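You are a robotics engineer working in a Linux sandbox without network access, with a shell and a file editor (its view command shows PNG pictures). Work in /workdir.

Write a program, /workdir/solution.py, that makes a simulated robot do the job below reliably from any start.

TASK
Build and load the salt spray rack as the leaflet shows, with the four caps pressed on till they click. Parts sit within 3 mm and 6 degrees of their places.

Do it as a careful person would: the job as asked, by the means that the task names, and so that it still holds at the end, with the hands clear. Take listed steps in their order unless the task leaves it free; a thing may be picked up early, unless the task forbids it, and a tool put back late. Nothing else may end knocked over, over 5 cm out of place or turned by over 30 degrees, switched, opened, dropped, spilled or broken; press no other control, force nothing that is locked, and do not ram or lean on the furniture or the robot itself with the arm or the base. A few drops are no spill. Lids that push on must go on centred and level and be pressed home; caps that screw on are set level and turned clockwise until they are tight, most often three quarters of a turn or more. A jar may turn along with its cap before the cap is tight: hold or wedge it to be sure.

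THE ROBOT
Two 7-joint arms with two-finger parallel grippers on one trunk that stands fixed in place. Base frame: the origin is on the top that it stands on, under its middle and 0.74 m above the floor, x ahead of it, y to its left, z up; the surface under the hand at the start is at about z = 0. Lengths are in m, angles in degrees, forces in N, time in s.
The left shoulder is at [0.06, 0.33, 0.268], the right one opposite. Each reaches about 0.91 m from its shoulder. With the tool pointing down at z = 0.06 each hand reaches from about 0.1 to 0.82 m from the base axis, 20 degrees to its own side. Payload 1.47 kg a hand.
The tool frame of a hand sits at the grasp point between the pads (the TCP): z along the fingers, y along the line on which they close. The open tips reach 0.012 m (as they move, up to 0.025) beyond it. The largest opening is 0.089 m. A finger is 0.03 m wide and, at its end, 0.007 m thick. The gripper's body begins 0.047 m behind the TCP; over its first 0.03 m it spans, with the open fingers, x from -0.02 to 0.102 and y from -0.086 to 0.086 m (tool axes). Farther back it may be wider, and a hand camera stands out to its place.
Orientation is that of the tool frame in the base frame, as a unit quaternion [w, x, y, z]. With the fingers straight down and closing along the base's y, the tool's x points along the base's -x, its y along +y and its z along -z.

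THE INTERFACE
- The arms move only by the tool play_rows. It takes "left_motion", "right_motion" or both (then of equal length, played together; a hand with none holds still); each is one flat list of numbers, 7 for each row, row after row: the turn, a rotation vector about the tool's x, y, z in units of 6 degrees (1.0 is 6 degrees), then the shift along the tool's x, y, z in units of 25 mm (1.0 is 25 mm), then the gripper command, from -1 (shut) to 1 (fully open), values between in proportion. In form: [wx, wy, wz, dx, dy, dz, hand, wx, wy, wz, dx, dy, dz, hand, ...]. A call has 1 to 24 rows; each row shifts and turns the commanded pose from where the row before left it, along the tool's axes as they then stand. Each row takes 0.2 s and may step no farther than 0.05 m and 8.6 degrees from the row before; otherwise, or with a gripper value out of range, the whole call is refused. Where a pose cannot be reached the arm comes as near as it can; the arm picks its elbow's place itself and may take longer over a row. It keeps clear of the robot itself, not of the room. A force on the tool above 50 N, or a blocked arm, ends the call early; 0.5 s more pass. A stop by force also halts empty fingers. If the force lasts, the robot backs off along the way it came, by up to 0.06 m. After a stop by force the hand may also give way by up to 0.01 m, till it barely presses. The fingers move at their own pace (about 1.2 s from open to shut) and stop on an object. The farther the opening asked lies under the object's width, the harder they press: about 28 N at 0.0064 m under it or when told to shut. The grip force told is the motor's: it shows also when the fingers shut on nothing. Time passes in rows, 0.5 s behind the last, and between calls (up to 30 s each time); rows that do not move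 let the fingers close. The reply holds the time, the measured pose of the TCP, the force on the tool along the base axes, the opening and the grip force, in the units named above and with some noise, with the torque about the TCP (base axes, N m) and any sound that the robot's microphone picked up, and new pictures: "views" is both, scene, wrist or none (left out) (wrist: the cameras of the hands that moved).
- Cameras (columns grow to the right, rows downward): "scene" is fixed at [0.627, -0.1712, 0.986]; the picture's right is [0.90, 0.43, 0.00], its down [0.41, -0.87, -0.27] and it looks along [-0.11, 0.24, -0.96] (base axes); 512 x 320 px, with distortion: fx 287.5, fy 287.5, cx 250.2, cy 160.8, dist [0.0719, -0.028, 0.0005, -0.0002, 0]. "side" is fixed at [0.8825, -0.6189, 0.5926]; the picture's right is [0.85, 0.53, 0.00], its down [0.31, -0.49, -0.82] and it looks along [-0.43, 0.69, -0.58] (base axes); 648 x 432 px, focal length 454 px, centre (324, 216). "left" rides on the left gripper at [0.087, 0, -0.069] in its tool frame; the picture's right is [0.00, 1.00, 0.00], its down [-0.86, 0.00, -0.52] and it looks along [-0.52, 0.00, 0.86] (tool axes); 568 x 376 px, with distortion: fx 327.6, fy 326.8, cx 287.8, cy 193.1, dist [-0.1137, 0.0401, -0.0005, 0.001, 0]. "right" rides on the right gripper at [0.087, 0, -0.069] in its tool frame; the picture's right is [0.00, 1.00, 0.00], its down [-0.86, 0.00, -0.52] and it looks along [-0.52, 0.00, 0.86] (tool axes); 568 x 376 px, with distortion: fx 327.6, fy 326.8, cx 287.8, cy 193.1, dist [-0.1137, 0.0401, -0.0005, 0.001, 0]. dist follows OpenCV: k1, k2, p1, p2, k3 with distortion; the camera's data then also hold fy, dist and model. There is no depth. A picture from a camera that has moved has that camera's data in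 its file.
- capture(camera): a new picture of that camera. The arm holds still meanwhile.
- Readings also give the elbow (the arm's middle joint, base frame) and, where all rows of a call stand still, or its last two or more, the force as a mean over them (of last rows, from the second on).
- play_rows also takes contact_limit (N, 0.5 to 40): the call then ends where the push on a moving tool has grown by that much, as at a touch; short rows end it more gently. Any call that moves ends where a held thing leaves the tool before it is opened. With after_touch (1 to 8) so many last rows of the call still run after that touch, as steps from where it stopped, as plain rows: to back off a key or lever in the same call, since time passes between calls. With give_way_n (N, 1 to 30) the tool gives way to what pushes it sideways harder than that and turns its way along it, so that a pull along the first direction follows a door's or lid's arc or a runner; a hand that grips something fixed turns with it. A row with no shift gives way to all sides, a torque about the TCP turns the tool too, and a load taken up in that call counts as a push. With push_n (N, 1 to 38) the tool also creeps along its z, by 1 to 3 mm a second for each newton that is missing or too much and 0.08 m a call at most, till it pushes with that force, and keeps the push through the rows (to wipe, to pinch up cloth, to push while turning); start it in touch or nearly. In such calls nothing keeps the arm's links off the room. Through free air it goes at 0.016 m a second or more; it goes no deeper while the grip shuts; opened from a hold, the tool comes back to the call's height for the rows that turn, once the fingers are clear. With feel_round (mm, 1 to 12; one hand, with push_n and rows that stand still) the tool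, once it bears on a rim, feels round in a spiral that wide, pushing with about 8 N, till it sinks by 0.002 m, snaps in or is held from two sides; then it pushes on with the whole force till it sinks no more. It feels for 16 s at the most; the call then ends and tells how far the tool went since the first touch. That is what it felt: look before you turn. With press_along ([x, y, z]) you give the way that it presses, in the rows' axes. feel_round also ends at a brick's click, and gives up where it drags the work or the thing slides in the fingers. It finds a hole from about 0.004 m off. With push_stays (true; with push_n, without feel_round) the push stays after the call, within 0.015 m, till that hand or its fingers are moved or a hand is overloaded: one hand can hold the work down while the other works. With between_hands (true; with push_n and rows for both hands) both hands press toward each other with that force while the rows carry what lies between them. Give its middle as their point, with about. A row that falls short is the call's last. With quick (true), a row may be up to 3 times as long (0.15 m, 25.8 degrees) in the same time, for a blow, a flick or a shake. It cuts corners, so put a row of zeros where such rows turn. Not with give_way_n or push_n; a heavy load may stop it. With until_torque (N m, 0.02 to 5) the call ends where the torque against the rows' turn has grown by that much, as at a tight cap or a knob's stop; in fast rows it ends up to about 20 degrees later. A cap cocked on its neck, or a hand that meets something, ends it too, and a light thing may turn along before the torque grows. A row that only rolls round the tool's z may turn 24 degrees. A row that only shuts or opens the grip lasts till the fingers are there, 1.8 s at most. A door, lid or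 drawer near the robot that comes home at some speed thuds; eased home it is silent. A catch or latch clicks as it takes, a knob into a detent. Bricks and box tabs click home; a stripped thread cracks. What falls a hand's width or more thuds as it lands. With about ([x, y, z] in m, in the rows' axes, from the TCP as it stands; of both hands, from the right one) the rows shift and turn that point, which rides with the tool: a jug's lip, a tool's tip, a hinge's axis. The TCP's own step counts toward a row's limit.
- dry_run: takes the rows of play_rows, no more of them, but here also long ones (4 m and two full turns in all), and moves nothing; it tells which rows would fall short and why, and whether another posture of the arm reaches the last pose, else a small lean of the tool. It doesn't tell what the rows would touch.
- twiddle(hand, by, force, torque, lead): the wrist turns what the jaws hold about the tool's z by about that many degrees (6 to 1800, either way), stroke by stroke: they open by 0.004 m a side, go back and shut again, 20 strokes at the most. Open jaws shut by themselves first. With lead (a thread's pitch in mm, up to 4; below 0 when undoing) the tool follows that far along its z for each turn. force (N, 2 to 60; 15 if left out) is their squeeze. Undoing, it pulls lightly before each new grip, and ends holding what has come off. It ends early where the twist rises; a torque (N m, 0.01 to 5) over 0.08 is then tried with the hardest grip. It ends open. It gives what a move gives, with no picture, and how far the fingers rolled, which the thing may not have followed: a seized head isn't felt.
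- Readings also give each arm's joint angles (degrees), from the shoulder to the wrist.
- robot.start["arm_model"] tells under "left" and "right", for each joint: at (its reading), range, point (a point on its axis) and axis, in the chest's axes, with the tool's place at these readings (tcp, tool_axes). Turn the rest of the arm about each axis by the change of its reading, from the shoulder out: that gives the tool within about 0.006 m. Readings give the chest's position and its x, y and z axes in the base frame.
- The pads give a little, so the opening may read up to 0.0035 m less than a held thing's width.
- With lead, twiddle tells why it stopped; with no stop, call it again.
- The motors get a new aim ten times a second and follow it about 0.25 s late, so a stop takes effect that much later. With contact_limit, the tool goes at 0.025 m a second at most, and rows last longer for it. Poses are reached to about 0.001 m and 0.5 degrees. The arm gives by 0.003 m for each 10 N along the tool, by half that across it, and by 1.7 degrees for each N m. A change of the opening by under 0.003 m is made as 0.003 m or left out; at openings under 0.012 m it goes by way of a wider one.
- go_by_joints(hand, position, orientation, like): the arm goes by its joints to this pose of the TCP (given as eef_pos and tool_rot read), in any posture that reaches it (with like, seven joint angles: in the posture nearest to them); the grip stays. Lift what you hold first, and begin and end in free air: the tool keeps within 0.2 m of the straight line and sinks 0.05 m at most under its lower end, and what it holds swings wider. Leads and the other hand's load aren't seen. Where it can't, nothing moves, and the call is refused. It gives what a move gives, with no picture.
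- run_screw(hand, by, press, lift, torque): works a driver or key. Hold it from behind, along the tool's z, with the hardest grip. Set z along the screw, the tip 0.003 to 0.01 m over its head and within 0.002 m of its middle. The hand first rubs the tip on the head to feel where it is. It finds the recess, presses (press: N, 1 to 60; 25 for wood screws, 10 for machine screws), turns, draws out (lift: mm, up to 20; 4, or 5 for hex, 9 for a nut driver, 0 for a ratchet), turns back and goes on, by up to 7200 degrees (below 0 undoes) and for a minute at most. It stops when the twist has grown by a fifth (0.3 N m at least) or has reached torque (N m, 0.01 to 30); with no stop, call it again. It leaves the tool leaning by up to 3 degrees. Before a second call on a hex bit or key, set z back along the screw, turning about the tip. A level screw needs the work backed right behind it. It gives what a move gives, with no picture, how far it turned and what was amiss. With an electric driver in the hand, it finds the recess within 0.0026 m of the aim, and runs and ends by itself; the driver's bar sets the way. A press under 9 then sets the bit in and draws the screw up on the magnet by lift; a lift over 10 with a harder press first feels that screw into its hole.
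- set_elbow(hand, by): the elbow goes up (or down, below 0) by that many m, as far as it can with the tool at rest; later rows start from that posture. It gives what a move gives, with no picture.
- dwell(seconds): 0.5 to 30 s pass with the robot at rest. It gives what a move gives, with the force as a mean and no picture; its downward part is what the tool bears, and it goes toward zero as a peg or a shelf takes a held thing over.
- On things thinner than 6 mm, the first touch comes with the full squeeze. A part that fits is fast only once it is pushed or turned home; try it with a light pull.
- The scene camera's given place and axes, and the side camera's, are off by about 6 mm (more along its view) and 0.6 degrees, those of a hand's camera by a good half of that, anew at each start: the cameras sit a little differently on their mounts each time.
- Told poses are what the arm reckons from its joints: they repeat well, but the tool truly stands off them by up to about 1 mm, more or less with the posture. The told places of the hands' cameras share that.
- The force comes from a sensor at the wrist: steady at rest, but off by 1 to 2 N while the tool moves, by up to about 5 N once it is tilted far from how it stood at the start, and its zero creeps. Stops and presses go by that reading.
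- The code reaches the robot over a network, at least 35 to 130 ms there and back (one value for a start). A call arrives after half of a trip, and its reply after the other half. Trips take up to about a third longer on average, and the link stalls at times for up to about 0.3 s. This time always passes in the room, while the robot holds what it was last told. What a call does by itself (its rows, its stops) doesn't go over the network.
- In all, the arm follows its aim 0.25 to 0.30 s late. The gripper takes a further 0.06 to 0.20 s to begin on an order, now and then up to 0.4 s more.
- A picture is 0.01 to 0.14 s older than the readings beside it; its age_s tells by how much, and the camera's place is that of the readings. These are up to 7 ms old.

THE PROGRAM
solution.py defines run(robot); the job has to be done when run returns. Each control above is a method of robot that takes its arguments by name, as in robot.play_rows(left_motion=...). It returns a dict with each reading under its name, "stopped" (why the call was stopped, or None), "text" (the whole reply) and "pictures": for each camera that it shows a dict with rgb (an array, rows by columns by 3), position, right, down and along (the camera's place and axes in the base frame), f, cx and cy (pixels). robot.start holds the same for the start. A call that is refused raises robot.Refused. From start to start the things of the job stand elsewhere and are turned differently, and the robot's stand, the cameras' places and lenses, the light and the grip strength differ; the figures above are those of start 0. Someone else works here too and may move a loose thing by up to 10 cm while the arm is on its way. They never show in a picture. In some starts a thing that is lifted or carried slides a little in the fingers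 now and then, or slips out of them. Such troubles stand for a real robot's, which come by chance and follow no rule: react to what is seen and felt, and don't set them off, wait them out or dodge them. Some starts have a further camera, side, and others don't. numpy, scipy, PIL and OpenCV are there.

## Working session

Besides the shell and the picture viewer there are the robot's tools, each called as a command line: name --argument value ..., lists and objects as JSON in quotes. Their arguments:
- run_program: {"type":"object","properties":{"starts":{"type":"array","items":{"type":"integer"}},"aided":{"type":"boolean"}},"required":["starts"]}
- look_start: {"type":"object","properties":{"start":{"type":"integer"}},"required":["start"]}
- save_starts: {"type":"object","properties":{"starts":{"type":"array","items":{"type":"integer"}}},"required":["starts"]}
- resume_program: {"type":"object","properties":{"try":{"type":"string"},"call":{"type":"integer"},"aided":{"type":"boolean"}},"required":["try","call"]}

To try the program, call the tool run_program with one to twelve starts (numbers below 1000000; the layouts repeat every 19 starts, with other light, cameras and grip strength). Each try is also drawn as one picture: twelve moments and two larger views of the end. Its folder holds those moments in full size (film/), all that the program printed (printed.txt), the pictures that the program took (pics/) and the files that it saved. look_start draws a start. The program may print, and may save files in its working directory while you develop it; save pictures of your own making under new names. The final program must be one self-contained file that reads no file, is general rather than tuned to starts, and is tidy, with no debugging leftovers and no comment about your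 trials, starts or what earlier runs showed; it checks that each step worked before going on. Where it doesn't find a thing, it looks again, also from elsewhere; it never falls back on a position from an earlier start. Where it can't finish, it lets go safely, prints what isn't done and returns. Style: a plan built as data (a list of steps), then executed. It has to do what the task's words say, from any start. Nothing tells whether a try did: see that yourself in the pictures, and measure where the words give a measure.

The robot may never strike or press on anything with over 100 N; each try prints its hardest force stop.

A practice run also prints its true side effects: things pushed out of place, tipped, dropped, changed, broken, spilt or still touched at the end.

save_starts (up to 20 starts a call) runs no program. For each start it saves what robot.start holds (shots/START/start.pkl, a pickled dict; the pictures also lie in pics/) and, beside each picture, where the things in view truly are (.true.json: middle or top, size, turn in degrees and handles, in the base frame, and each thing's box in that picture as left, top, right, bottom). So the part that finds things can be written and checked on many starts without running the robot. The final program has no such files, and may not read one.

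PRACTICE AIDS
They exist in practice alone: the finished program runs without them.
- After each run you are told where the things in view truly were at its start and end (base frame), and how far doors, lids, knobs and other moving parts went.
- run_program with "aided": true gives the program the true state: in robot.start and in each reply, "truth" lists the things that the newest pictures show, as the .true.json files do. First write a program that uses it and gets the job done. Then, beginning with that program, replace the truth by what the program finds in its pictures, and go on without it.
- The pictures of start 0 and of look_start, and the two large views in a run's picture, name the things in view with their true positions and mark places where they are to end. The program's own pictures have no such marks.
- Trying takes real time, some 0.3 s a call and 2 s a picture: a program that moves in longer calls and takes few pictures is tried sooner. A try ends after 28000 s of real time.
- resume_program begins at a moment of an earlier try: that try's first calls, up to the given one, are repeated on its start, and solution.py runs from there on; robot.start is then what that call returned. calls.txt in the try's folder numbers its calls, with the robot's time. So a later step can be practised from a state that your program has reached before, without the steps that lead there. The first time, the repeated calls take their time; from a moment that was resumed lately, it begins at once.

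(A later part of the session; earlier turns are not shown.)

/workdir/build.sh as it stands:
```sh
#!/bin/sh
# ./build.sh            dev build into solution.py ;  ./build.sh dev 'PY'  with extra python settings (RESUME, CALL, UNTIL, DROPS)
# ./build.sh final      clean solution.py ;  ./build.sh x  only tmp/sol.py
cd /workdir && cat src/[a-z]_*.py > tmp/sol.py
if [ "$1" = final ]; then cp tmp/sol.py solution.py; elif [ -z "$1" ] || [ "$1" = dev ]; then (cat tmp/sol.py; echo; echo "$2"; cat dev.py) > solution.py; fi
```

View /workdir/tmp/v.png

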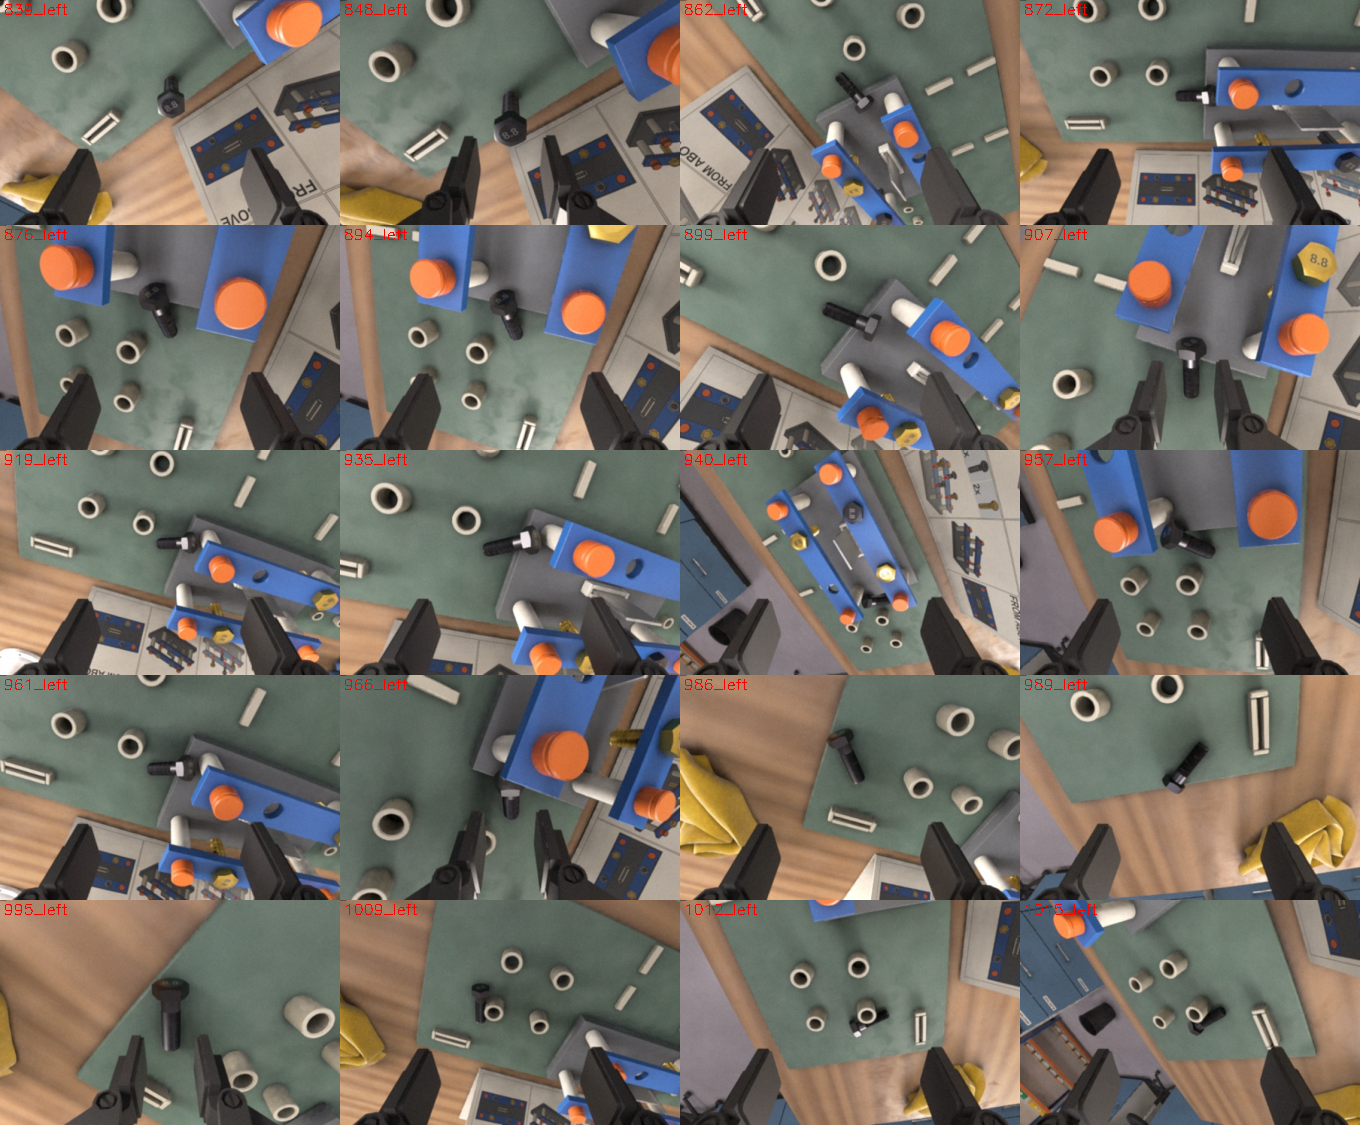

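```bash
cd /workdir && ./build.sh; cat lg.sh
```

```text
#!/bin/sh
# lg.sh RUN FROM TO [maxlines]
d=$(ls -d /workdir/runs/*$1* | tail -1)
awk -v a=$2 -v b=$3 '$1>=a && $1<=b' $d/log.txt | grep -v 'hone\|feel_in\|< take\|> aim\|< aim True\|> verify\|> examine' | sed 's/  */ /g; s/stopped in row [0-9]* ([a-z]* hand): /STOP /' | cut -c1-${5:-135} | head -${4:-100}
```

run_program --starts '[261,262,263,264,265,266]'

```text
start 261: the program ran to its end; ended at 1026 s after 750 calls; force stops 0; side effects: none; picture: runs/038_start261/film.png
truly, at the start (base frame, m): steel coupon middle [0.445, 0.25, 0.045], turned 90.0 degrees; rack post middle [0.455, -0.23, 0.058], turned 90.0 degrees; rack post middle [0.455, -0.295, 0.058], turned 90.0 degrees; rack post middle [0.525, -0.23, 0.058], turned 90.0 degrees; rack post middle [0.525, -0.295, 0.058], turned 90.0 degrees; hanging rail middle [0.603, -0.05, 0.023], turned 90.0 degrees; yellow zinc specimen bolt middle [0.484, 0.107, 0.04], turned 159.0 degrees; black oxide specimen bolt middle [0.442, 0.332, 0.03], turned -167.0 degrees; hanging rail middle [0.665, -0.05, 0.023], turned 90.0 degrees; yellow zinc specimen bolt middle [0.715, -0.024, 0.03], turned 70.0 degrees; black oxide specimen bolt middle [0.431, 0.143, 0.04], turned -66.0 degrees; post cap middle [0.51, -0.363, 0.019], turned -34.0 degrees; post cap middle [0.721, -0.178, 0.009], turned -17.0 degrees; post cap middle [0.614, -0.378, 0.019], turned -130.0 degrees; post cap middle [0.633, -0.324, 0.019], turned 158.0 degrees; salt spray rack leaflet middle [0.277, -0.021, 0.133], turned 88.0 degrees
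truly, at the end (base frame, m): steel coupon middle [0.49, -0.049, 0.069], turned -90.0 degrees; rack post middle [0.445, -0.145, 0.068], turned 90.0 degrees; rack post middle [0.445, 0.045, 0.068], turned 171.0 degrees; rack post middle [0.535, 0.046, 0.068], turned 97.0 degrees; rack post middle [0.535, -0.144, 0.068], turned -2.0 degrees; hanging rail middle [0.446, -0.05, 0.099], turned 90.0 degrees; yellow zinc specimen bolt middle [0.446, -0.005, 0.084], turned -149.0 degrees; black oxide specimen bolt middle [0.536, -0.004, 0.084], turned 32.0 degrees; hanging rail middle [0.536, -0.049, 0.099], turned 90.0 degrees; yellow zinc specimen bolt middle [0.535, -0.094, 0.084], turned 30.0 degrees; black oxide specimen bolt middle [0.446, -0.094, 0.084], turned -151.0 degrees; post cap middle [0.445, -0.145, 0.113], turned -149.0 degrees; post cap middle [0.535, 0.046, 0.113], turned 56.0 degrees; post cap middle [0.445, 0.045, 0.113], turned -37.0 degrees; post cap middle [0.535, -0.144, 0.113], turned 53.0 degrees; blue t-shirt middle [0.338, -0.522, 0.044], its own corners (two of the hem, then the upper outer ends) [[0.33, -0.428, 0.003], [0.356, -0.532, 0.002], [0.209, -0.441, 0.012], [0.397, -0.453, 0.001]], the middle of its top edge [0.306, -0.632, 0.005], 12% lying open
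Setback: the black bolt left the fingers
The rack is built and loaded.
calls 750 pics 111 t 1025.6 real 1304 ['531:the black bolt left the fingers']

start 262: the program ran to its end; ended at 889 s after 702 calls; force stops 0; side effects: none; picture: runs/038_start262/film.png
truly, at the start (base frame, m): steel coupon middle [0.345, 0.25, 0.045], turned 90.0 degrees; rack post middle [0.355, -0.23, 0.058], turned 90.0 degrees; rack post middle [0.355, -0.295, 0.058], turned 90.0 degrees; rack post middle [0.425, -0.23, 0.058], turned 90.0 degrees; rack post middle [0.425, -0.295, 0.058], turned 90.0 degrees; hanging rail middle [0.503, -0.05, 0.023], turned 90.0 degrees; yellow zinc specimen bolt middle [0.425, 0.13, 0.04], turned 90.0 degrees; black oxide specimen bolt middle [0.269, 0.213, 0.03], turned 120.0 degrees; hanging rail middle [0.565, -0.05, 0.023], turned 90.0 degrees; yellow zinc specimen bolt middle [0.336, 0.175, 0.04], turned -1.0 degrees; black oxide specimen bolt middle [0.273, 0.28, 0.03], turned -149.0 degrees; post cap middle [0.257, -0.354, 0.009], turned -44.0 degrees; post cap middle [0.625, -0.261, 0.009], turned 52.0 degrees; post cap middle [0.557, -0.334, 0.019], turned 0.0 degrees; post cap middle [0.62, -0.186, 0.009], turned 128.0 degrees; rack base middle [0.39, -0.05, 0.029], turned 90.0 degrees
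truly, at the end (base frame, m): steel coupon middle [0.39, -0.049, 0.069], turned -90.0 degrees; rack post middle [0.345, 0.045, 0.068], turned 143.0 degrees; rack post middle [0.345, -0.145, 0.068], turned 111.0 degrees; rack post middle [0.435, -0.145, 0.068], turned 92.0 degrees; rack post middle [0.435, 0.045, 0.068], turned 93.0 degrees; hanging rail middle [0.345, -0.05, 0.099], turned 90.0 degrees; yellow zinc specimen bolt middle [0.435, -0.095, 0.084], turned 91.0 degrees; black oxide specimen bolt middle [0.345, -0.096, 0.084], turned -30.0 degrees; hanging rail middle [0.436, -0.05, 0.099], turned 90.0 degrees; yellow zinc specimen bolt middle [0.344, -0.005, 0.084], turned -90.0 degrees; black oxide specimen bolt middle [0.436, -0.005, 0.084], turned -90.0 degrees; post cap middle [0.435, -0.145, 0.113], turned -11.0 degrees; post cap middle [0.345, -0.145, 0.113], turned 40.0 degrees; post cap middle [0.435, 0.045, 0.113], turned 85.0 degrees; post cap middle [0.345, 0.045, 0.113], turned -84.0 degrees; blue t-shirt middle [0.238, -0.522, 0.044], its own corners (two of the hem, then the upper outer ends) [[0.23, -0.428, 0.003], [0.256, -0.532, 0.002], [0.109, -0.441, 0.012], [0.297, -0.453, 0.001]], the middle of its top edge [0.206, -0.632, 0.005], 12% lying open
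Setback: the fingers did not get hold of the cap
Setback: the cap is not where it was
The rack is built and loaded.
calls 702 pics 110 t 889.2 real 1174 ['322:the fingers did not get hold of the cap', '439:the cap is not where it was']

start 263: the program ran to its end; ended at 900 s after 692 calls; force stops 0; side effects: none; picture: runs/038_start263/film.png
truly, at the start (base frame, m): steel coupon middle [0.445, 0.2, 0.045], turned 90.0 degrees; rack post middle [0.455, -0.28, 0.058], turned 90.0 degrees; rack post middle [0.455, -0.345, 0.058], turned 90.0 degrees; rack post middle [0.525, -0.28, 0.058], turned 90.0 degrees; rack post middle [0.525, -0.345, 0.058], turned 90.0 degrees; hanging rail middle [0.603, -0.1, 0.023], turned 90.0 degrees; yellow zinc specimen bolt middle [0.472, 0.078, 0.04], turned 48.0 degrees; black oxide specimen bolt middle [0.485, 0.205, 0.04], turned 162.0 degrees; hanging rail middle [0.665, -0.1, 0.023], turned 90.0 degrees; yellow zinc specimen bolt middle [0.719, 0.049, 0.03], turned -157.0 degrees; black oxide specimen bolt middle [0.463, 0.277, 0.01], turned 10.0 degrees; post cap middle [0.438, -0.432, 0.019], turned 48.0 degrees; post cap middle [0.649, -0.372, 0.019], turned -100.0 degrees; post cap middle [0.587, -0.295, 0.019], turned 152.0 degrees; post cap middle [0.707, -0.011, 0.009], turned -170.0 degrees; salt spray rack leaflet middle [0.28, -0.084, 0.133], turned 90.0 degrees
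truly, at the end (base frame, m): steel coupon middle [0.49, -0.1, 0.069], turned 90.0 degrees; rack post middle [0.445, -0.195, 0.068], turned 98.0 degrees; rack post middle [0.445, -0.005, 0.068], turned -129.0 degrees; rack post middle [0.535, -0.195, 0.068], turned 93.0 degrees; rack post middle [0.535, -0.005, 0.068], turned 93.0 degrees; hanging rail middle [0.445, -0.1, 0.099], turned 90.0 degrees; yellow zinc specimen bolt middle [0.446, -0.055, 0.084], turned -91.0 degrees; black oxide specimen bolt middle [0.446, -0.145, 0.084], turned 90.0 degrees; hanging rail middle [0.536, -0.1, 0.099], turned 90.0 degrees; yellow zinc specimen bolt middle [0.535, -0.144, 0.084], turned 148.0 degrees; black oxide specimen bolt middle [0.536, -0.054, 0.084], turned -32.0 degrees; post cap middle [0.445, -0.195, 0.113], turned 48.0 degrees; post cap middle [0.535, -0.195, 0.113], turned -90.0 degrees; post cap middle [0.445, -0.005, 0.113], turned -112.0 degrees; post cap middle [0.535, -0.005, 0.113], turned -124.0 degrees; blue t-shirt middle [0.338, -0.572, 0.044], its own corners (two of the hem, then the upper outer ends) [[0.33, -0.478, 0.003], [0.356, -0.582, 0.002], [0.209, -0.491, 0.012], [0.397, -0.503, 0.001]], the middle of its top edge [0.306, -0.682, 0.005], 12% lying open
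The rack is built and loaded.
calls 692 pics 101 t 899.8 real 1179 []

start 264: the program ran to its end; ended at 842 s after 639 calls; force stops 0; side effects: none; picture: runs/038_start264/film.png
truly, at the start (base frame, m): steel coupon middle [0.445, 0.15, 0.045], turned 90.0 degrees; rack post middle [0.455, -0.33, 0.058], turned 90.0 degrees; rack post middle [0.455, -0.395, 0.058], turned 90.0 degrees; rack post middle [0.525, -0.33, 0.058], turned 90.0 degrees; rack post middle [0.525, -0.395, 0.058], turned 90.0 degrees; hanging rail middle [0.603, -0.15, 0.023], turned 90.0 degrees; yellow zinc specimen bolt middle [0.486, 0.028, 0.04], turned -135.0 degrees; black oxide specimen bolt middle [0.534, 0.199, 0.04], turned -22.0 degrees; hanging rail middle [0.665, -0.15, 0.023], turned 90.0 degrees; yellow zinc specimen bolt middle [0.476, 0.199, 0.04], turned 177.0 degrees; black oxide specimen bolt middle [0.7, 0.053, 0.03], turned -163.0 degrees; post cap middle [0.594, -0.384, 0.019], turned 48.0 degrees; post cap middle [0.637, -0.441, 0.019], turned -142.0 degrees; post cap middle [0.727, -0.462, 0.009], turned -45.0 degrees; post cap middle [0.535, -0.44, 0.019], turned 37.0 degrees; blue t-shirt middle [0.338, -0.622, 0.044], its own corners (two of the hem, then the upper outer ends) [[0.33, -0.528, 0.003], [0.356, -0.632, 0.002], [0.209, -0.541, 0.012], [0.397, -0.553, 0.001]], the middle of its top edge [0.306, -0.732, 0.005], 12% lying open
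truly, at the end (base frame, m): steel coupon middle [0.49, -0.151, 0.069], turned 90.0 degrees; rack post middle [0.445, -0.245, 0.068], turned 97.0 degrees; rack post middle [0.445, -0.055, 0.068], turned -111.0 degrees; rack post middle [0.536, -0.245, 0.068], turned 104.0 degrees; rack post middle [0.535, -0.055, 0.068], turned -142.0 degrees; hanging rail middle [0.444, -0.151, 0.099], turned 90.0 degrees; yellow zinc specimen bolt middle [0.536, -0.194, 0.084], turned 150.0 degrees; black oxide specimen bolt middle [0.444, -0.195, 0.084], turned -150.0 degrees; hanging rail middle [0.536, -0.15, 0.099], turned 90.0 degrees; yellow zinc specimen bolt middle [0.444, -0.106, 0.084], turned 90.0 degrees; black oxide specimen bolt middle [0.535, -0.105, 0.084], turned -91.0 degrees; post cap middle [0.445, -0.055, 0.113], turned -141.0 degrees; post cap middle [0.536, -0.245, 0.113], turned -139.0 degrees; post cap middle [0.535, -0.055, 0.113], turned 57.0 degrees; post cap middle [0.445, -0.245, 0.113], turned 36.0 degrees; blue t-shirt middle [0.338, -0.622, 0.044], its own corners (two of the hem, then the upper outer ends) [[0.33, -0.528, 0.003], [0.356, -0.632, 0.002], [0.209, -0.541, 0.012], [0.397, -0.553, 0.001]], the middle of its top edge [0.306, -0.732, 0.005], 12% lying open
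The rack is built and loaded.
calls 639 pics 97 t 841.9 real 1127 []

start 265: the program ran to its end; ended at 872 s after 683 calls; force stops 0; side effects: none; picture: runs/038_start265/film.png
truly, at the start (base frame, m): steel coupon middle [0.345, 0.25, 0.045], turned 90.0 degrees; rack post middle [0.355, -0.23, 0.058], turned 90.0 degrees; rack post middle [0.355, -0.295, 0.058], turned 90.0 degrees; rack post middle [0.425, -0.23, 0.058], turned 90.0 degrees; rack post middle [0.425, -0.295, 0.058], turned 90.0 degrees; hanging rail middle [0.503, -0.05, 0.023], turned 90.0 degrees; yellow zinc specimen bolt middle [0.368, 0.11, 0.04], turned -61.0 degrees; black oxide specimen bolt middle [0.354, 0.157, 0.04], turned 154.0 degrees; hanging rail middle [0.565, -0.05, 0.023], turned 90.0 degrees; yellow zinc specimen bolt middle [0.521, 0.167, 0.04], turned 100.0 degrees; black oxide specimen bolt middle [0.601, 0.123, 0.03], turned -30.0 degrees; post cap middle [0.507, -0.332, 0.019], turned -149.0 degrees; post cap middle [0.618, -0.139, 0.009], turned -127.0 degrees; post cap middle [0.388, -0.364, 0.019], turned -31.0 degrees; post cap middle [0.52, -0.385, 0.019], turned -73.0 degrees; rack base middle [0.39, -0.05, 0.029], turned 90.0 degrees
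truly, at the end (base frame, m): steel coupon middle [0.39, -0.05, 0.069], turned 90.0 degrees; rack post middle [0.345, -0.145, 0.068], turned 94.0 degrees; rack post middle [0.345, 0.045, 0.068], turned -126.0 degrees; rack post middle [0.436, -0.145, 0.068], turned 101.0 degrees; rack post middle [0.435, 0.045, 0.068], turned -162.0 degrees; hanging rail middle [0.345, -0.051, 0.099], turned 90.0 degrees; yellow zinc specimen bolt middle [0.344, -0.006, 0.084], turned -90.0 degrees; black oxide specimen bolt middle [0.345, -0.095, 0.084], turned 90.0 degrees; hanging rail middle [0.436, -0.05, 0.099], turned 90.0 degrees; yellow zinc specimen bolt middle [0.436, -0.095, 0.084], turned 91.0 degrees; black oxide specimen bolt middle [0.435, -0.005, 0.084], turned 30.0 degrees; post cap middle [0.345, 0.045, 0.113], turned 16.0 degrees; post cap middle [0.436, -0.145, 0.113], turned -131.0 degrees; post cap middle [0.345, -0.145, 0.113], turned -32.0 degrees; post cap middle [0.435, 0.045, 0.113], turned 23.0 degrees; blue t-shirt middle [0.238, -0.522, 0.044], its own corners (two of the hem, then the upper outer ends) [[0.23, -0.428, 0.003], [0.256, -0.532, 0.002], [0.109, -0.441, 0.012], [0.297, -0.453, 0.001]], the middle of its top edge [0.206, -0.632, 0.005], 12% lying open
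The rack is built and loaded.
calls 683 pics 98 t 871.9 real 1196 []

start 266: the program ran to its end; ended at 856 s after 646 calls; force stops 0; side effects: none; picture: runs/038_start266/film.png
truly, at the start (base frame, m): steel coupon middle [0.395, 0.3, 0.045], turned 90.0 degrees; rack post middle [0.405, -0.18, 0.058], turned 90.0 degrees; rack post middle [0.405, -0.245, 0.058], turned 90.0 degrees; rack post middle [0.475, -0.18, 0.058], turned 90.0 degrees; rack post middle [0.475, -0.245, 0.058], turned 90.0 degrees; hanging rail middle [0.553, 0.0, 0.023], turned 90.0 degrees; yellow zinc specimen bolt middle [0.421, 0.175, 0.04], turned 109.0 degrees; black oxide specimen bolt middle [0.656, 0.204, 0.03], turned -18.0 degrees; hanging rail middle [0.615, 0.0, 0.023], turned 90.0 degrees; yellow zinc specimen bolt middle [0.335, 0.24, 0.03], turned -120.0 degrees; black oxide specimen bolt middle [0.535, 0.302, 0.04], turned 54.0 degrees; post cap middle [0.675, -0.273, 0.009], turned 25.0 degrees; post cap middle [0.627, -0.214, 0.019], turned 8.0 degrees; post cap middle [0.431, -0.318, 0.019], turned 105.0 degrees; post cap middle [0.504, -0.306, 0.019], turned 44.0 degrees; salt spray rack leaflet middle [0.241, -0.044, 0.133], turned 89.0 degrees
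truly, at the end (base frame, m): steel coupon middle [0.44, 0.0, 0.069], turned 90.0 degrees; rack post middle [0.395, -0.095, 0.068], turned 31.0 degrees; rack post middle [0.395, 0.095, 0.068], turned -132.0 degrees; rack post middle [0.485, -0.095, 0.068], turned 92.0 degrees; rack post middle [0.485, 0.095, 0.068], turned -157.0 degrees; hanging rail middle [0.396, 0.0, 0.099], turned 90.0 degrees; yellow zinc specimen bolt middle [0.485, -0.045, 0.084], turned 28.0 degrees; black oxide specimen bolt middle [0.486, 0.045, 0.084], turned -30.0 degrees; hanging rail middle [0.486, 0.0, 0.099], turned 90.0 degrees; yellow zinc specimen bolt middle [0.396, 0.045, 0.084], turned -29.0 degrees; black oxide specimen bolt middle [0.396, -0.045, 0.084], turned -30.0 degrees; post cap middle [0.485, 0.095, 0.113], turned 13.0 degrees; post cap middle [0.485, -0.095, 0.113], turned 25.0 degrees; post cap middle [0.395, -0.095, 0.113], turned 97.0 degrees; post cap middle [0.395, 0.095, 0.113], turned -144.0 degrees; blue t-shirt middle [0.288, -0.472, 0.044], its own corners (two of the hem, then the upper outer ends) [[0.28, -0.378, 0.003], [0.306, -0.482, 0.002], [0.159, -0.391, 0.012], [0.347, -0.403, 0.001]], the middle of its top edge [0.256, -0.582, 0.005], 12% lying open
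The rack is built and loaded.
calls 646 pics 97 t 855.8 real 1140 []
```

```bash
cd /workdir; ./lg.sh 038_start261 515 535 30 150; echo ----; ./lg.sh 038_start262 305 345 40 150; echo ...; ./lg.sh 038_start262 425 460 25 130
```

```text
 515 < examine black bolt[442.4 332.3 30.2] t0 s0.67
 515 > take black bolt[442.4 332.3 30.2] t0 s0.67
 515 choose_pick 0.4 left top/0 c0.0 w24 open40 way[0. 0. 1.]
 521 track black bolt [v521] d[-0.9 0.1 -0.4] r[-0. 0.1 0.9] s0.70
 526 . l [441.9 333.2 72.1] F [-0.3, 0.6, 0.2] w 0.0403 
 528 close_on True left top/0 w24.0 F27.4 off[-0.3 0.8 -0.2] tw16
 529 > insert left black bolt into the near rail
 531 . l [443.2 229.5 195.3] F [-0.6, 0.7, 0.4] w 0.0 STOP the held thing left 
 531 !! insert the black bolt left the fingers
 531 > mend the black bolt left the fingers
 532 > hunt black bolt [442.8 229.3 152.9]
----
 307 < examine cap[ 556.8 -333.5 18.2] t1 s0.69
 307 > take cap[ 556.8 -333.5 18.2] t1 s0.69
 307 choose_pick 0.6 right top/0 c0.0 w22 open38 way[-0. 0. 1.]
 313 track cap [v313] d[-0.8 0.4 0.1] r[0. 0. 1.1] s0.97
 318 . r [ 555.6 -332.7 41.9] F [-0.6, 0.0, 0.1] w 0.0383 
 320 close_on False right top/0 w0.0 F20.5 off[ 0.3 0.3 -0.1] tw-57
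 322 !! take the fingers did not get hold of the cap
 322 > mend the fingers did not get hold of the cap
 322 > attempt near right cap pressed on
 332 < examine cap[ 624.9 -261.1 8.2] t1 s0.87
 332 > take cap[ 624.9 -261.1 8.2] t1 s0.87
 332 choose_pick 0.7 right top/0 c0.0 w22 open38 way[0. 0. 1.]
 338 track cap [v338] d[ 0.2 -0. -0.1] r[0. 0. 0.7] s0.97
 342 . r [ 625.6 -260.4 32.5] F [-0.4, 0.0, 0.2] w 0.0383 
 344 close_on True right top/0 w21.6 F28.2 off[ 0.5 -0.2 0.3] tw56
 345 > insert right near right cap pressed on
...
 425 sight near left cap pressed on [v425] cap[343.8 44.9 112.7] t0 s0.95 off [-0.2 -0.3 0.2]
 425 > attempt far right cap pressed on
 439 !! examine the cap is not where it was
 439 > mend the cap is not where it was
 439 > hunt cap [ 556. -333.1 18.3]
 448 likenesses [v442, v445, v448] [cap[ 536. -284.2 17.5] t0 s0.91] TRUTH 
 457 < examine cap[ 536.5 -283.8 17.6] t5 s0.68
 457 > attempt far right cap pressed on
```

```bash
cd /workdir && ./build.sh final && cmp solution.py tmp/final_036.py && echo same; tail -8 solution.py
```

```text
same


def run(robot):
    builder, offsets = Builder(robot), iter((0, 0.02, -0.03))
    reason = builder.persist(lambda: builder.survey(next(offsets)) or True, 3) or builder.persist(builder.advance, 12)
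    builder.persist(builder.withdraw, 2)
    undone = "; ".join(step.text for step in builder.undone) or "the last check"
    print(f"Not done ({reason}): {undone}" if reason else "The rack is built and loaded.")
```

run_program --starts '[267,268,281,282,283,284]'

```text
start 267: the program ran to its end; ended at 891 s after 697 calls; force stops 0; side effects: none; picture: runs/039_start267/film.png
truly, at the start (base frame, m): steel coupon middle [0.395, 0.25, 0.045], turned 90.0 degrees; rack post middle [0.405, -0.23, 0.058], turned 90.0 degrees; rack post middle [0.405, -0.295, 0.058], turned 90.0 degrees; rack post middle [0.475, -0.23, 0.058], turned 90.0 degrees; rack post middle [0.475, -0.295, 0.058], turned 90.0 degrees; hanging rail middle [0.553, -0.05, 0.023], turned 90.0 degrees; yellow zinc specimen bolt middle [0.428, 0.117, 0.04], turned 167.0 degrees; black oxide specimen bolt middle [0.439, 0.192, 0.04], turned -38.0 degrees; hanging rail middle [0.615, -0.05, 0.023], turned 90.0 degrees; yellow zinc specimen bolt middle [0.606, 0.11, 0.04], turned 149.0 degrees; black oxide specimen bolt middle [0.629, 0.166, 0.04], turned -143.0 degrees; post cap middle [0.408, -0.387, 0.019], turned 106.0 degrees; post cap middle [0.574, -0.28, 0.019], turned 49.0 degrees; post cap middle [0.676, -0.313, 0.009], turned 35.0 degrees; post cap middle [0.482, -0.383, 0.019], turned 66.0 degrees; salt spray rack leaflet middle [0.237, -0.056, 0.133], turned 92.0 degrees
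truly, at the end (base frame, m): steel coupon middle [0.439, -0.05, 0.069], turned -90.0 degrees; rack post middle [0.395, -0.145, 0.068], turned -1.0 degrees; rack post middle [0.395, 0.045, 0.068], turned 180.0 degrees; rack post middle [0.485, 0.045, 0.068], turned -164.0 degrees; rack post middle [0.485, -0.145, 0.068], turned 4.0 degrees; hanging rail middle [0.395, -0.051, 0.099], turned 90.0 degrees; yellow zinc specimen bolt middle [0.395, -0.005, 0.084], turned 150.0 degrees; black oxide specimen bolt middle [0.395, -0.095, 0.084], turned -90.0 degrees; hanging rail middle [0.486, -0.05, 0.099], turned 90.0 degrees; yellow zinc specimen bolt middle [0.486, -0.095, 0.084], turned 150.0 degrees; black oxide specimen bolt middle [0.487, -0.005, 0.084], turned -90.0 degrees; post cap middle [0.395, -0.145, 0.113], turned 112.0 degrees; post cap middle [0.485, -0.145, 0.113], turned -19.0 degrees; post cap middle [0.485, 0.045, 0.113], turned 143.0 degrees; post cap middle [0.395, 0.045, 0.113], turned -115.0 degrees; blue t-shirt middle [0.288, -0.522, 0.044], its own corners (two of the hem, then the upper outer ends) [[0.28, -0.428, 0.003], [0.306, -0.532, 0.002], [0.159, -0.441, 0.012], [0.347, -0.453, 0.001]], the middle of its top edge [0.256, -0.632, 0.005], 12% lying open
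The rack is built and loaded.

start 268: the program ran to its end; ended at 977 s after 737 calls; force stops 0; side effects: none; picture: runs/039_start268/film.png
truly, at the start (base frame, m): steel coupon middle [0.395, 0.3, 0.045], turned 90.0 degrees; rack post middle [0.405, -0.18, 0.058], turned 90.0 degrees; rack post middle [0.405, -0.245, 0.058], turned 90.0 degrees; rack post middle [0.475, -0.18, 0.058], turned 90.0 degrees; rack post middle [0.475, -0.245, 0.058], turned 90.0 degrees; hanging rail middle [0.553, 0.0, 0.023], turned 90.0 degrees; yellow zinc specimen bolt middle [0.475, 0.18, 0.04], turned 90.0 degrees; black oxide specimen bolt middle [0.416, 0.356, 0.04], turned 81.0 degrees; hanging rail middle [0.615, 0.0, 0.023], turned 90.0 degrees; yellow zinc specimen bolt middle [0.336, 0.358, 0.01], turned 4.0 degrees; black oxide specimen bolt middle [0.453, 0.294, 0.04], turned 17.0 degrees; post cap middle [0.666, -0.141, 0.009], turned -77.0 degrees; post cap middle [0.393, -0.304, 0.019], turned 2.0 degrees; post cap middle [0.556, -0.153, 0.019], turned 37.0 degrees; post cap middle [0.674, 0.115, 0.009], turned -149.0 degrees; rack base middle [0.44, 0.0, 0.029], turned 90.0 degrees
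truly, at the end (base frame, m): steel coupon middle [0.44, 0.001, 0.069], turned -90.0 degrees; rack post middle [0.395, -0.095, 0.068], turned 2.0 degrees; rack post middle [0.395, 0.095, 0.068], turned 138.0 degrees; rack post middle [0.485, 0.095, 0.068], turned -175.0 degrees; rack post middle [0.485, -0.095, 0.068], turned 99.0 degrees; hanging rail middle [0.396, 0.0, 0.099], turned 90.0 degrees; yellow zinc specimen bolt middle [0.396, 0.046, 0.084], turned -151.0 degrees; black oxide specimen bolt middle [0.486, 0.045, 0.084], turned 90.0 degrees; hanging rail middle [0.486, 0.0, 0.099], turned 90.0 degrees; yellow zinc specimen bolt middle [0.485, -0.045, 0.084], turned 90.0 degrees; black oxide specimen bolt middle [0.396, -0.045, 0.084], turned -90.0 degrees; post cap middle [0.485, 0.095, 0.113], turned -11.0 degrees; post cap middle [0.395, -0.095, 0.113], turned -100.0 degrees; post cap middle [0.395, 0.095, 0.113], turned -179.0 degrees; post cap middle [0.485, -0.095, 0.113], turned 121.0 degrees; blue t-shirt middle [0.288, -0.472, 0.044], its own corners (two of the hem, then the upper outer ends) [[0.28, -0.378, 0.003], [0.306, -0.482, 0.002], [0.159, -0.391, 0.012], [0.347, -0.403, 0.001]], the middle of its top edge [0.256, -0.582, 0.005], 12% lying open
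The rack is built and loaded.

start 281: the program ran to its end; ended at 1013 s after 758 calls; force stops 0; side effects: none; picture: runs/039_start281/film.png
truly, at the start (base frame, m): steel coupon middle [0.345, 0.25, 0.045], turned 90.0 degrees; rack post middle [0.355, -0.23, 0.058], turned 90.0 degrees; rack post middle [0.355, -0.295, 0.058], turned 90.0 degrees; rack post middle [0.425, -0.23, 0.058], turned 90.0 degrees; rack post middle [0.425, -0.295, 0.058], turned 90.0 degrees; hanging rail middle [0.503, -0.05, 0.023], turned 90.0 degrees; yellow zinc specimen bolt middle [0.425, 0.13, 0.04], turned 90.0 degrees; black oxide specimen bolt middle [0.269, 0.213, 0.03], turned 120.0 degrees; hanging rail middle [0.565, -0.05, 0.023], turned 90.0 degrees; yellow zinc specimen bolt middle [0.336, 0.175, 0.04], turned -1.0 degrees; black oxide specimen bolt middle [0.273, 0.28, 0.03], turned -149.0 degrees; post cap middle [0.257, -0.354, 0.009], turned -44.0 degrees; post cap middle [0.625, -0.261, 0.009], turned 52.0 degrees; post cap middle [0.557, -0.334, 0.019], turned 0.0 degrees; post cap middle [0.62, -0.186, 0.009], turned 128.0 degrees; salt spray rack leaflet middle [0.182, -0.058, 0.133], turned 90.0 degrees
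truly, at the end (base frame, m): steel coupon middle [0.39, -0.05, 0.069], turned -90.0 degrees; rack post middle [0.345, -0.145, 0.068], turned 77.0 degrees; rack post middle [0.345, 0.045, 0.068], turned -111.0 degrees; rack post middle [0.436, -0.145, 0.068], turned 101.0 degrees; rack post middle [0.436, 0.045, 0.068], turned -150.0 degrees; hanging rail middle [0.345, -0.051, 0.099], turned 90.0 degrees; yellow zinc specimen bolt middle [0.436, -0.096, 0.084], turned 89.0 degrees; black oxide specimen bolt middle [0.346, -0.095, 0.084], turned -30.0 degrees; hanging rail middle [0.436, -0.05, 0.099], turned 90.0 degrees; yellow zinc specimen bolt middle [0.345, -0.006, 0.084], turned -30.0 degrees; black oxide specimen bolt middle [0.437, -0.006, 0.084], turned -90.0 degrees; post cap middle [0.436, 0.045, 0.113], turned 98.0 degrees; post cap middle [0.345, 0.045, 0.113], turned -138.0 degrees; post cap middle [0.345, -0.145, 0.113], turned -4.0 degrees; post cap middle [0.436, -0.145, 0.113], turned 120.0 degrees; blue t-shirt middle [0.238, -0.522, 0.044], its own corners (two of the hem, then the upper outer ends) [[0.23, -0.428, 0.003], [0.256, -0.532, 0.002], [0.109, -0.441, 0.012], [0.297, -0.453, 0.001]], the middle of its top edge [0.206, -0.632, 0.005], 12% lying open
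Setback: the cap has moved
Setback: the cap is not where it was
The rack is built and loaded.

start 282: the program ran to its end; ended at 946 s after 710 calls; force stops 0; side effects: none; picture: runs/039_start282/film.png
truly, at the start (base frame, m): steel coupon middle [0.445, 0.2, 0.045], turned 90.0 degrees; rack post middle [0.455, -0.28, 0.058], turned 90.0 degrees; rack post middle [0.455, -0.345, 0.058], turned 90.0 degrees; rack post middle [0.525, -0.28, 0.058], turned 90.0 degrees; rack post middle [0.525, -0.345, 0.058], turned 90.0 degrees; hanging rail middle [0.603, -0.1, 0.023], turned 90.0 degrees; yellow zinc specimen bolt middle [0.472, 0.078, 0.04], turned 48.0 degrees; black oxide specimen bolt middle [0.485, 0.205, 0.04], turned 162.0 degrees; hanging rail middle [0.665, -0.1, 0.023], turned 90.0 degrees; yellow zinc specimen bolt middle [0.719, 0.049, 0.03], turned -157.0 degrees; black oxide specimen bolt middle [0.463, 0.277, 0.01], turned 10.0 degrees; post cap middle [0.438, -0.432, 0.019], turned 48.0 degrees; post cap middle [0.649, -0.372, 0.019], turned -100.0 degrees; post cap middle [0.587, -0.295, 0.019], turned 152.0 degrees; post cap middle [0.707, -0.011, 0.009], turned -170.0 degrees; salt spray rack leaflet middle [0.28, -0.084, 0.133], turned 90.0 degrees
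truly, at the end (base frame, m): steel coupon middle [0.488, -0.1, 0.069], turned -90.0 degrees; rack post middle [0.445, -0.195, 0.068], turned 101.0 degrees; rack post middle [0.445, -0.005, 0.068], turned -121.0 degrees; rack post middle [0.535, -0.195, 0.068], turned 94.0 degrees; rack post middle [0.535, -0.005, 0.068], turned -160.0 degrees; hanging rail middle [0.445, -0.101, 0.099], turned 90.0 degrees; yellow zinc specimen bolt middle [0.446, -0.055, 0.084], turned 30.0 degrees; black oxide specimen bolt middle [0.445, -0.145, 0.084], turned 90.0 degrees; hanging rail middle [0.535, -0.099, 0.099], turned 90.0 degrees; yellow zinc specimen bolt middle [0.535, -0.144, 0.084], turned 150.0 degrees; black oxide specimen bolt middle [0.536, -0.054, 0.084], turned -30.0 degrees; post cap middle [0.445, -0.195, 0.113], turned 60.0 degrees; post cap middle [0.535, -0.195, 0.113], turned -85.0 degrees; post cap middle [0.445, -0.005, 0.113], turned -38.0 degrees; post cap middle [0.535, -0.005, 0.113], turned -148.0 degrees; blue t-shirt middle [0.338, -0.572, 0.044], its own corners (two of the hem, then the upper outer ends) [[0.33, -0.478, 0.003], [0.356, -0.582, 0.002], [0.209, -0.491, 0.012], [0.397, -0.503, 0.001]], the middle of its top edge [0.306, -0.682, 0.005], 12% lying open
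Setback: the fingers did not get hold of the cap
The rack is built and loaded.

start 283: the program ran to its end; ended at 841 s after 645 calls; force stops 0; side effects: none; picture: runs/039_start283/film.png
truly, at the start (base frame, m): steel coupon middle [0.445, 0.15, 0.045], turned 90.0 degrees; rack post middle [0.455, -0.33, 0.058], turned 90.0 degrees; rack post middle [0.455, -0.395, 0.058], turned 90.0 degrees; rack post middle [0.525, -0.33, 0.058], turned 90.0 degrees; rack post middle [0.525, -0.395, 0.058], turned 90.0 degrees; hanging rail middle [0.603, -0.15, 0.023], turned 90.0 degrees; yellow zinc specimen bolt middle [0.486, 0.028, 0.04], turned -134.0 degrees; black oxide specimen bolt middle [0.534, 0.199, 0.04], turned -21.0 degrees; hanging rail middle [0.665, -0.15, 0.023], turned 90.0 degrees; yellow zinc specimen bolt middle [0.476, 0.199, 0.04], turned 177.0 degrees; black oxide specimen bolt middle [0.7, 0.053, 0.03], turned -163.0 degrees; post cap middle [0.594, -0.384, 0.019], turned 48.0 degrees; post cap middle [0.637, -0.441, 0.019], turned -142.0 degrees; post cap middle [0.728, -0.462, 0.009], turned -45.0 degrees; post cap middle [0.535, -0.44, 0.019], turned 37.0 degrees; salt spray rack leaflet middle [0.292, -0.129, 0.133], turned 89.0 degrees
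truly, at the end (base frame, m): steel coupon middle [0.49, -0.15, 0.069], turned -90.0 degrees; rack post middle [0.445, -0.245, 0.068], turned 97.0 degrees; rack post middle [0.445, -0.055, 0.068], turned -112.0 degrees; rack post middle [0.535, -0.245, 0.068], turned 94.0 degrees; rack post middle [0.535, -0.055, 0.068], turned 97.0 degrees; hanging rail middle [0.445, -0.15, 0.099], turned 90.0 degrees; yellow zinc specimen bolt middle [0.535, -0.195, 0.084], turned 150.0 degrees; black oxide specimen bolt middle [0.445, -0.194, 0.084], turned -148.0 degrees; hanging rail middle [0.536, -0.15, 0.099], turned 90.0 degrees; yellow zinc specimen bolt middle [0.445, -0.104, 0.084], turned 91.0 degrees; black oxide specimen bolt middle [0.536, -0.105, 0.084], turned -90.0 degrees; post cap middle [0.445, -0.055, 0.113], turned 126.0 degrees; post cap middle [0.535, -0.244, 0.113], turned -136.0 degrees; post cap middle [0.535, -0.055, 0.113], turned 52.0 degrees; post cap middle [0.445, -0.245, 0.113], turned 49.0 degrees; blue t-shirt middle [0.338, -0.622, 0.044], its own corners (two of the hem, then the upper outer ends) [[0.33, -0.528, 0.003], [0.356, -0.632, 0.002], [0.209, -0.541, 0.012], [0.397, -0.553, 0.001]], the middle of its top edge [0.306, -0.732, 0.005], 12% lying open
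The rack is built and loaded.

start 284: the program ran to its end; ended at 900 s after 692 calls; force stops 0; side effects: none; picture: runs/039_start284/film.png
truly, at the start (base frame, m): steel coupon middle [0.345, 0.25, 0.045], turned 90.0 degrees; rack post middle [0.355, -0.23, 0.058], turned 90.0 degrees; rack post middle [0.355, -0.295, 0.058], turned 90.0 degrees; rack post middle [0.425, -0.23, 0.058], turned 90.0 degrees; rack post middle [0.425, -0.295, 0.058], turned 90.0 degrees; hanging rail middle [0.503, -0.05, 0.023], turned 90.0 degrees; yellow zinc specimen bolt middle [0.368, 0.11, 0.04], turned -61.0 degrees; black oxide specimen bolt middle [0.354, 0.157, 0.04], turned 153.0 degrees; hanging rail middle [0.565, -0.05, 0.023], turned 90.0 degrees; yellow zinc specimen bolt middle [0.521, 0.167, 0.04], turned 100.0 degrees; black oxide specimen bolt middle [0.601, 0.123, 0.03], turned -30.0 degrees; post cap middle [0.507, -0.332, 0.019], turned -149.0 degrees; post cap middle [0.618, -0.139, 0.009], turned -127.0 degrees; post cap middle [0.388, -0.364, 0.019], turned -31.0 degrees; post cap middle [0.52, -0.385, 0.019], turned -73.0 degrees; salt spray rack leaflet middle [0.195, 0.001, 0.133], turned 90.0 degrees
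truly, at the end (base frame, m): steel coupon middle [0.392, -0.051, 0.069], turned -89.0 degrees; rack post middle [0.346, -0.147, 0.068], turned 96.0 degrees; rack post middle [0.344, 0.043, 0.068], turned -124.0 degrees; rack post middle [0.436, -0.146, 0.068], turned 4.0 degrees; rack post middle [0.434, 0.044, 0.068], turned 97.0 degrees; hanging rail middle [0.346, -0.052, 0.099], turned 91.0 degrees; yellow zinc specimen bolt middle [0.346, -0.008, 0.084], turned -90.0 degrees; black oxide specimen bolt middle [0.346, -0.096, 0.084], turned 89.0 degrees; hanging rail middle [0.435, -0.051, 0.099], turned 90.0 degrees; yellow zinc specimen bolt middle [0.436, -0.095, 0.084], turned 88.0 degrees; black oxide specimen bolt middle [0.435, -0.006, 0.084], turned 30.0 degrees; post cap middle [0.344, 0.043, 0.113], turned 23.0 degrees; post cap middle [0.434, 0.044, 0.113], turned -56.0 degrees; post cap middle [0.346, -0.147, 0.113], turned -29.0 degrees; post cap middle [0.436, -0.146, 0.113], turned -127.0 degrees; blue t-shirt middle [0.238, -0.522, 0.044], its own corners (two of the hem, then the upper outer ends) [[0.23, -0.428, 0.003], [0.256, -0.532, 0.002], [0.109, -0.441, 0.012], [0.297, -0.453, 0.001]], the middle of its top edge [0.206, -0.632, 0.005], 12% lying open
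The rack is built and loaded.
```

View /workdir/runs/039_start284/film.png

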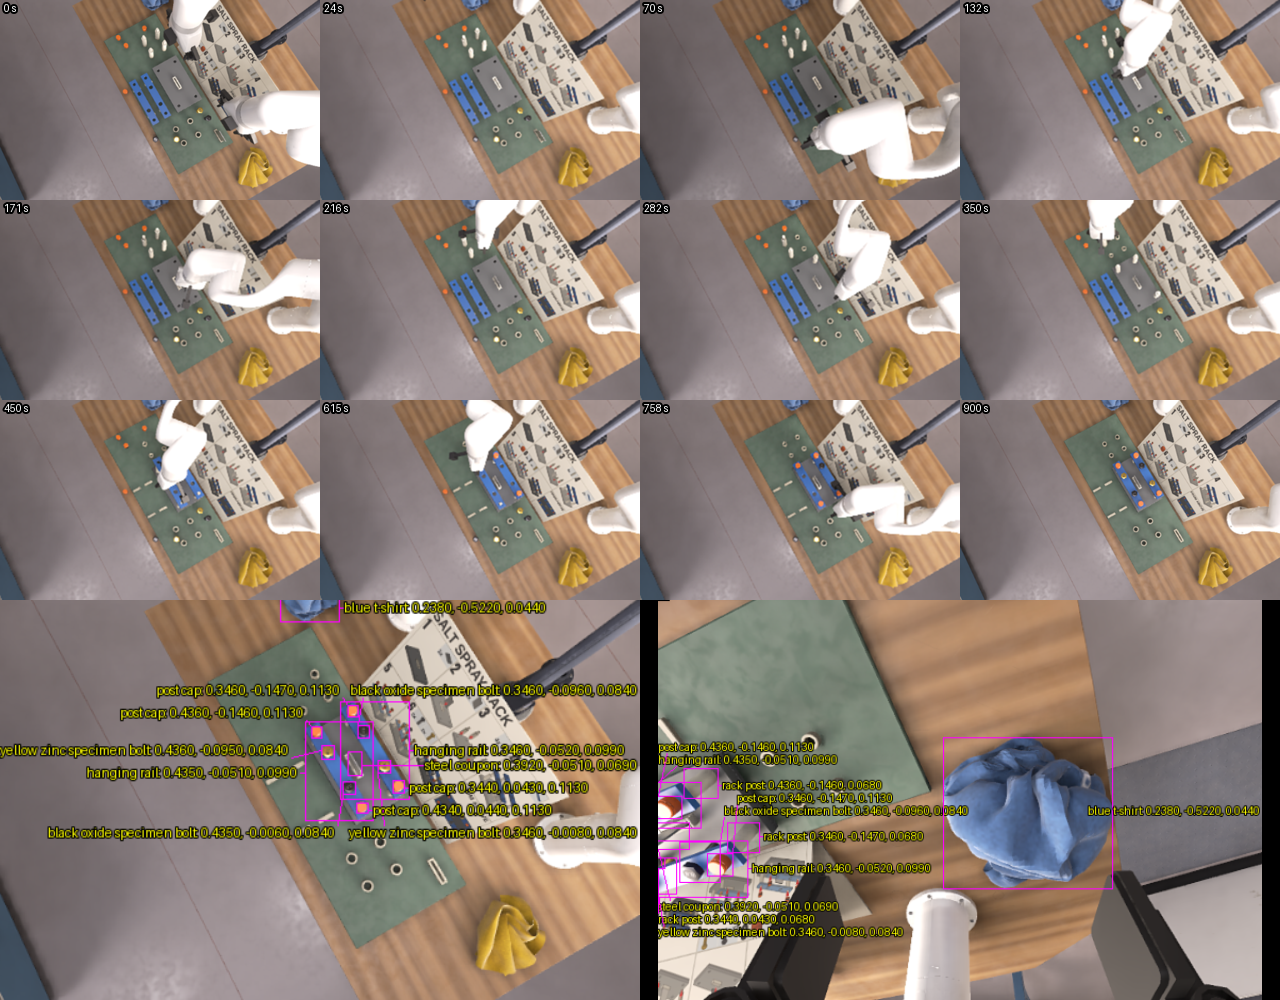

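```bash
cd /workdir; cmp solution.py runs/039_start284/solution.py && echo "solution.py is the file that was run"; python3 - <<'EOF'
import numpy as np
# start 284: offsets of the parts from their places on the rack, whose pose is taken from the four posts
nom=np.array([(-45,-95),(-45,95),(45,-95),(45,95)],float); got=np.array([(346,-147),(344,43),(436,-146),(434,44)],float)
c=got.mean(0); g=got-c; a=np.arctan2((nom[:,0]*g[:,1]-nom[:,1]*g[:,0]).sum(),(nom*g).sum())
R=np.array([[np.cos(a),-np.sin(a)],[np.sin(a),np.cos(a)]])
print('rack shift',c-(390,-50),'turn',np.degrees(a).round(2))
for n,p,q in [('coupon',(0,0),(392,-51)),('rail',(-45,0),(346,-52)),('rail',(45,0),(435,-51)),('yellow',(-45,45),(346,-8)),('black',(-45,-45),(346,-96)),('yellow',(45,-45),(436,-95)),('black',(45,45),(435,-6))]:
    print(n, np.linalg.norm(R@p+c-q).round(1),'mm')
EOF
```

```text
solution.py is the file that was run
rack shift [ 0.  -1.5] turn 0.61
coupon 2.1 mm
rail 1.0 mm
rail 0.0 mm
yellow 1.8 mm
black 1.1 mm
yellow 1.1 mm
black 0.5 mm
```

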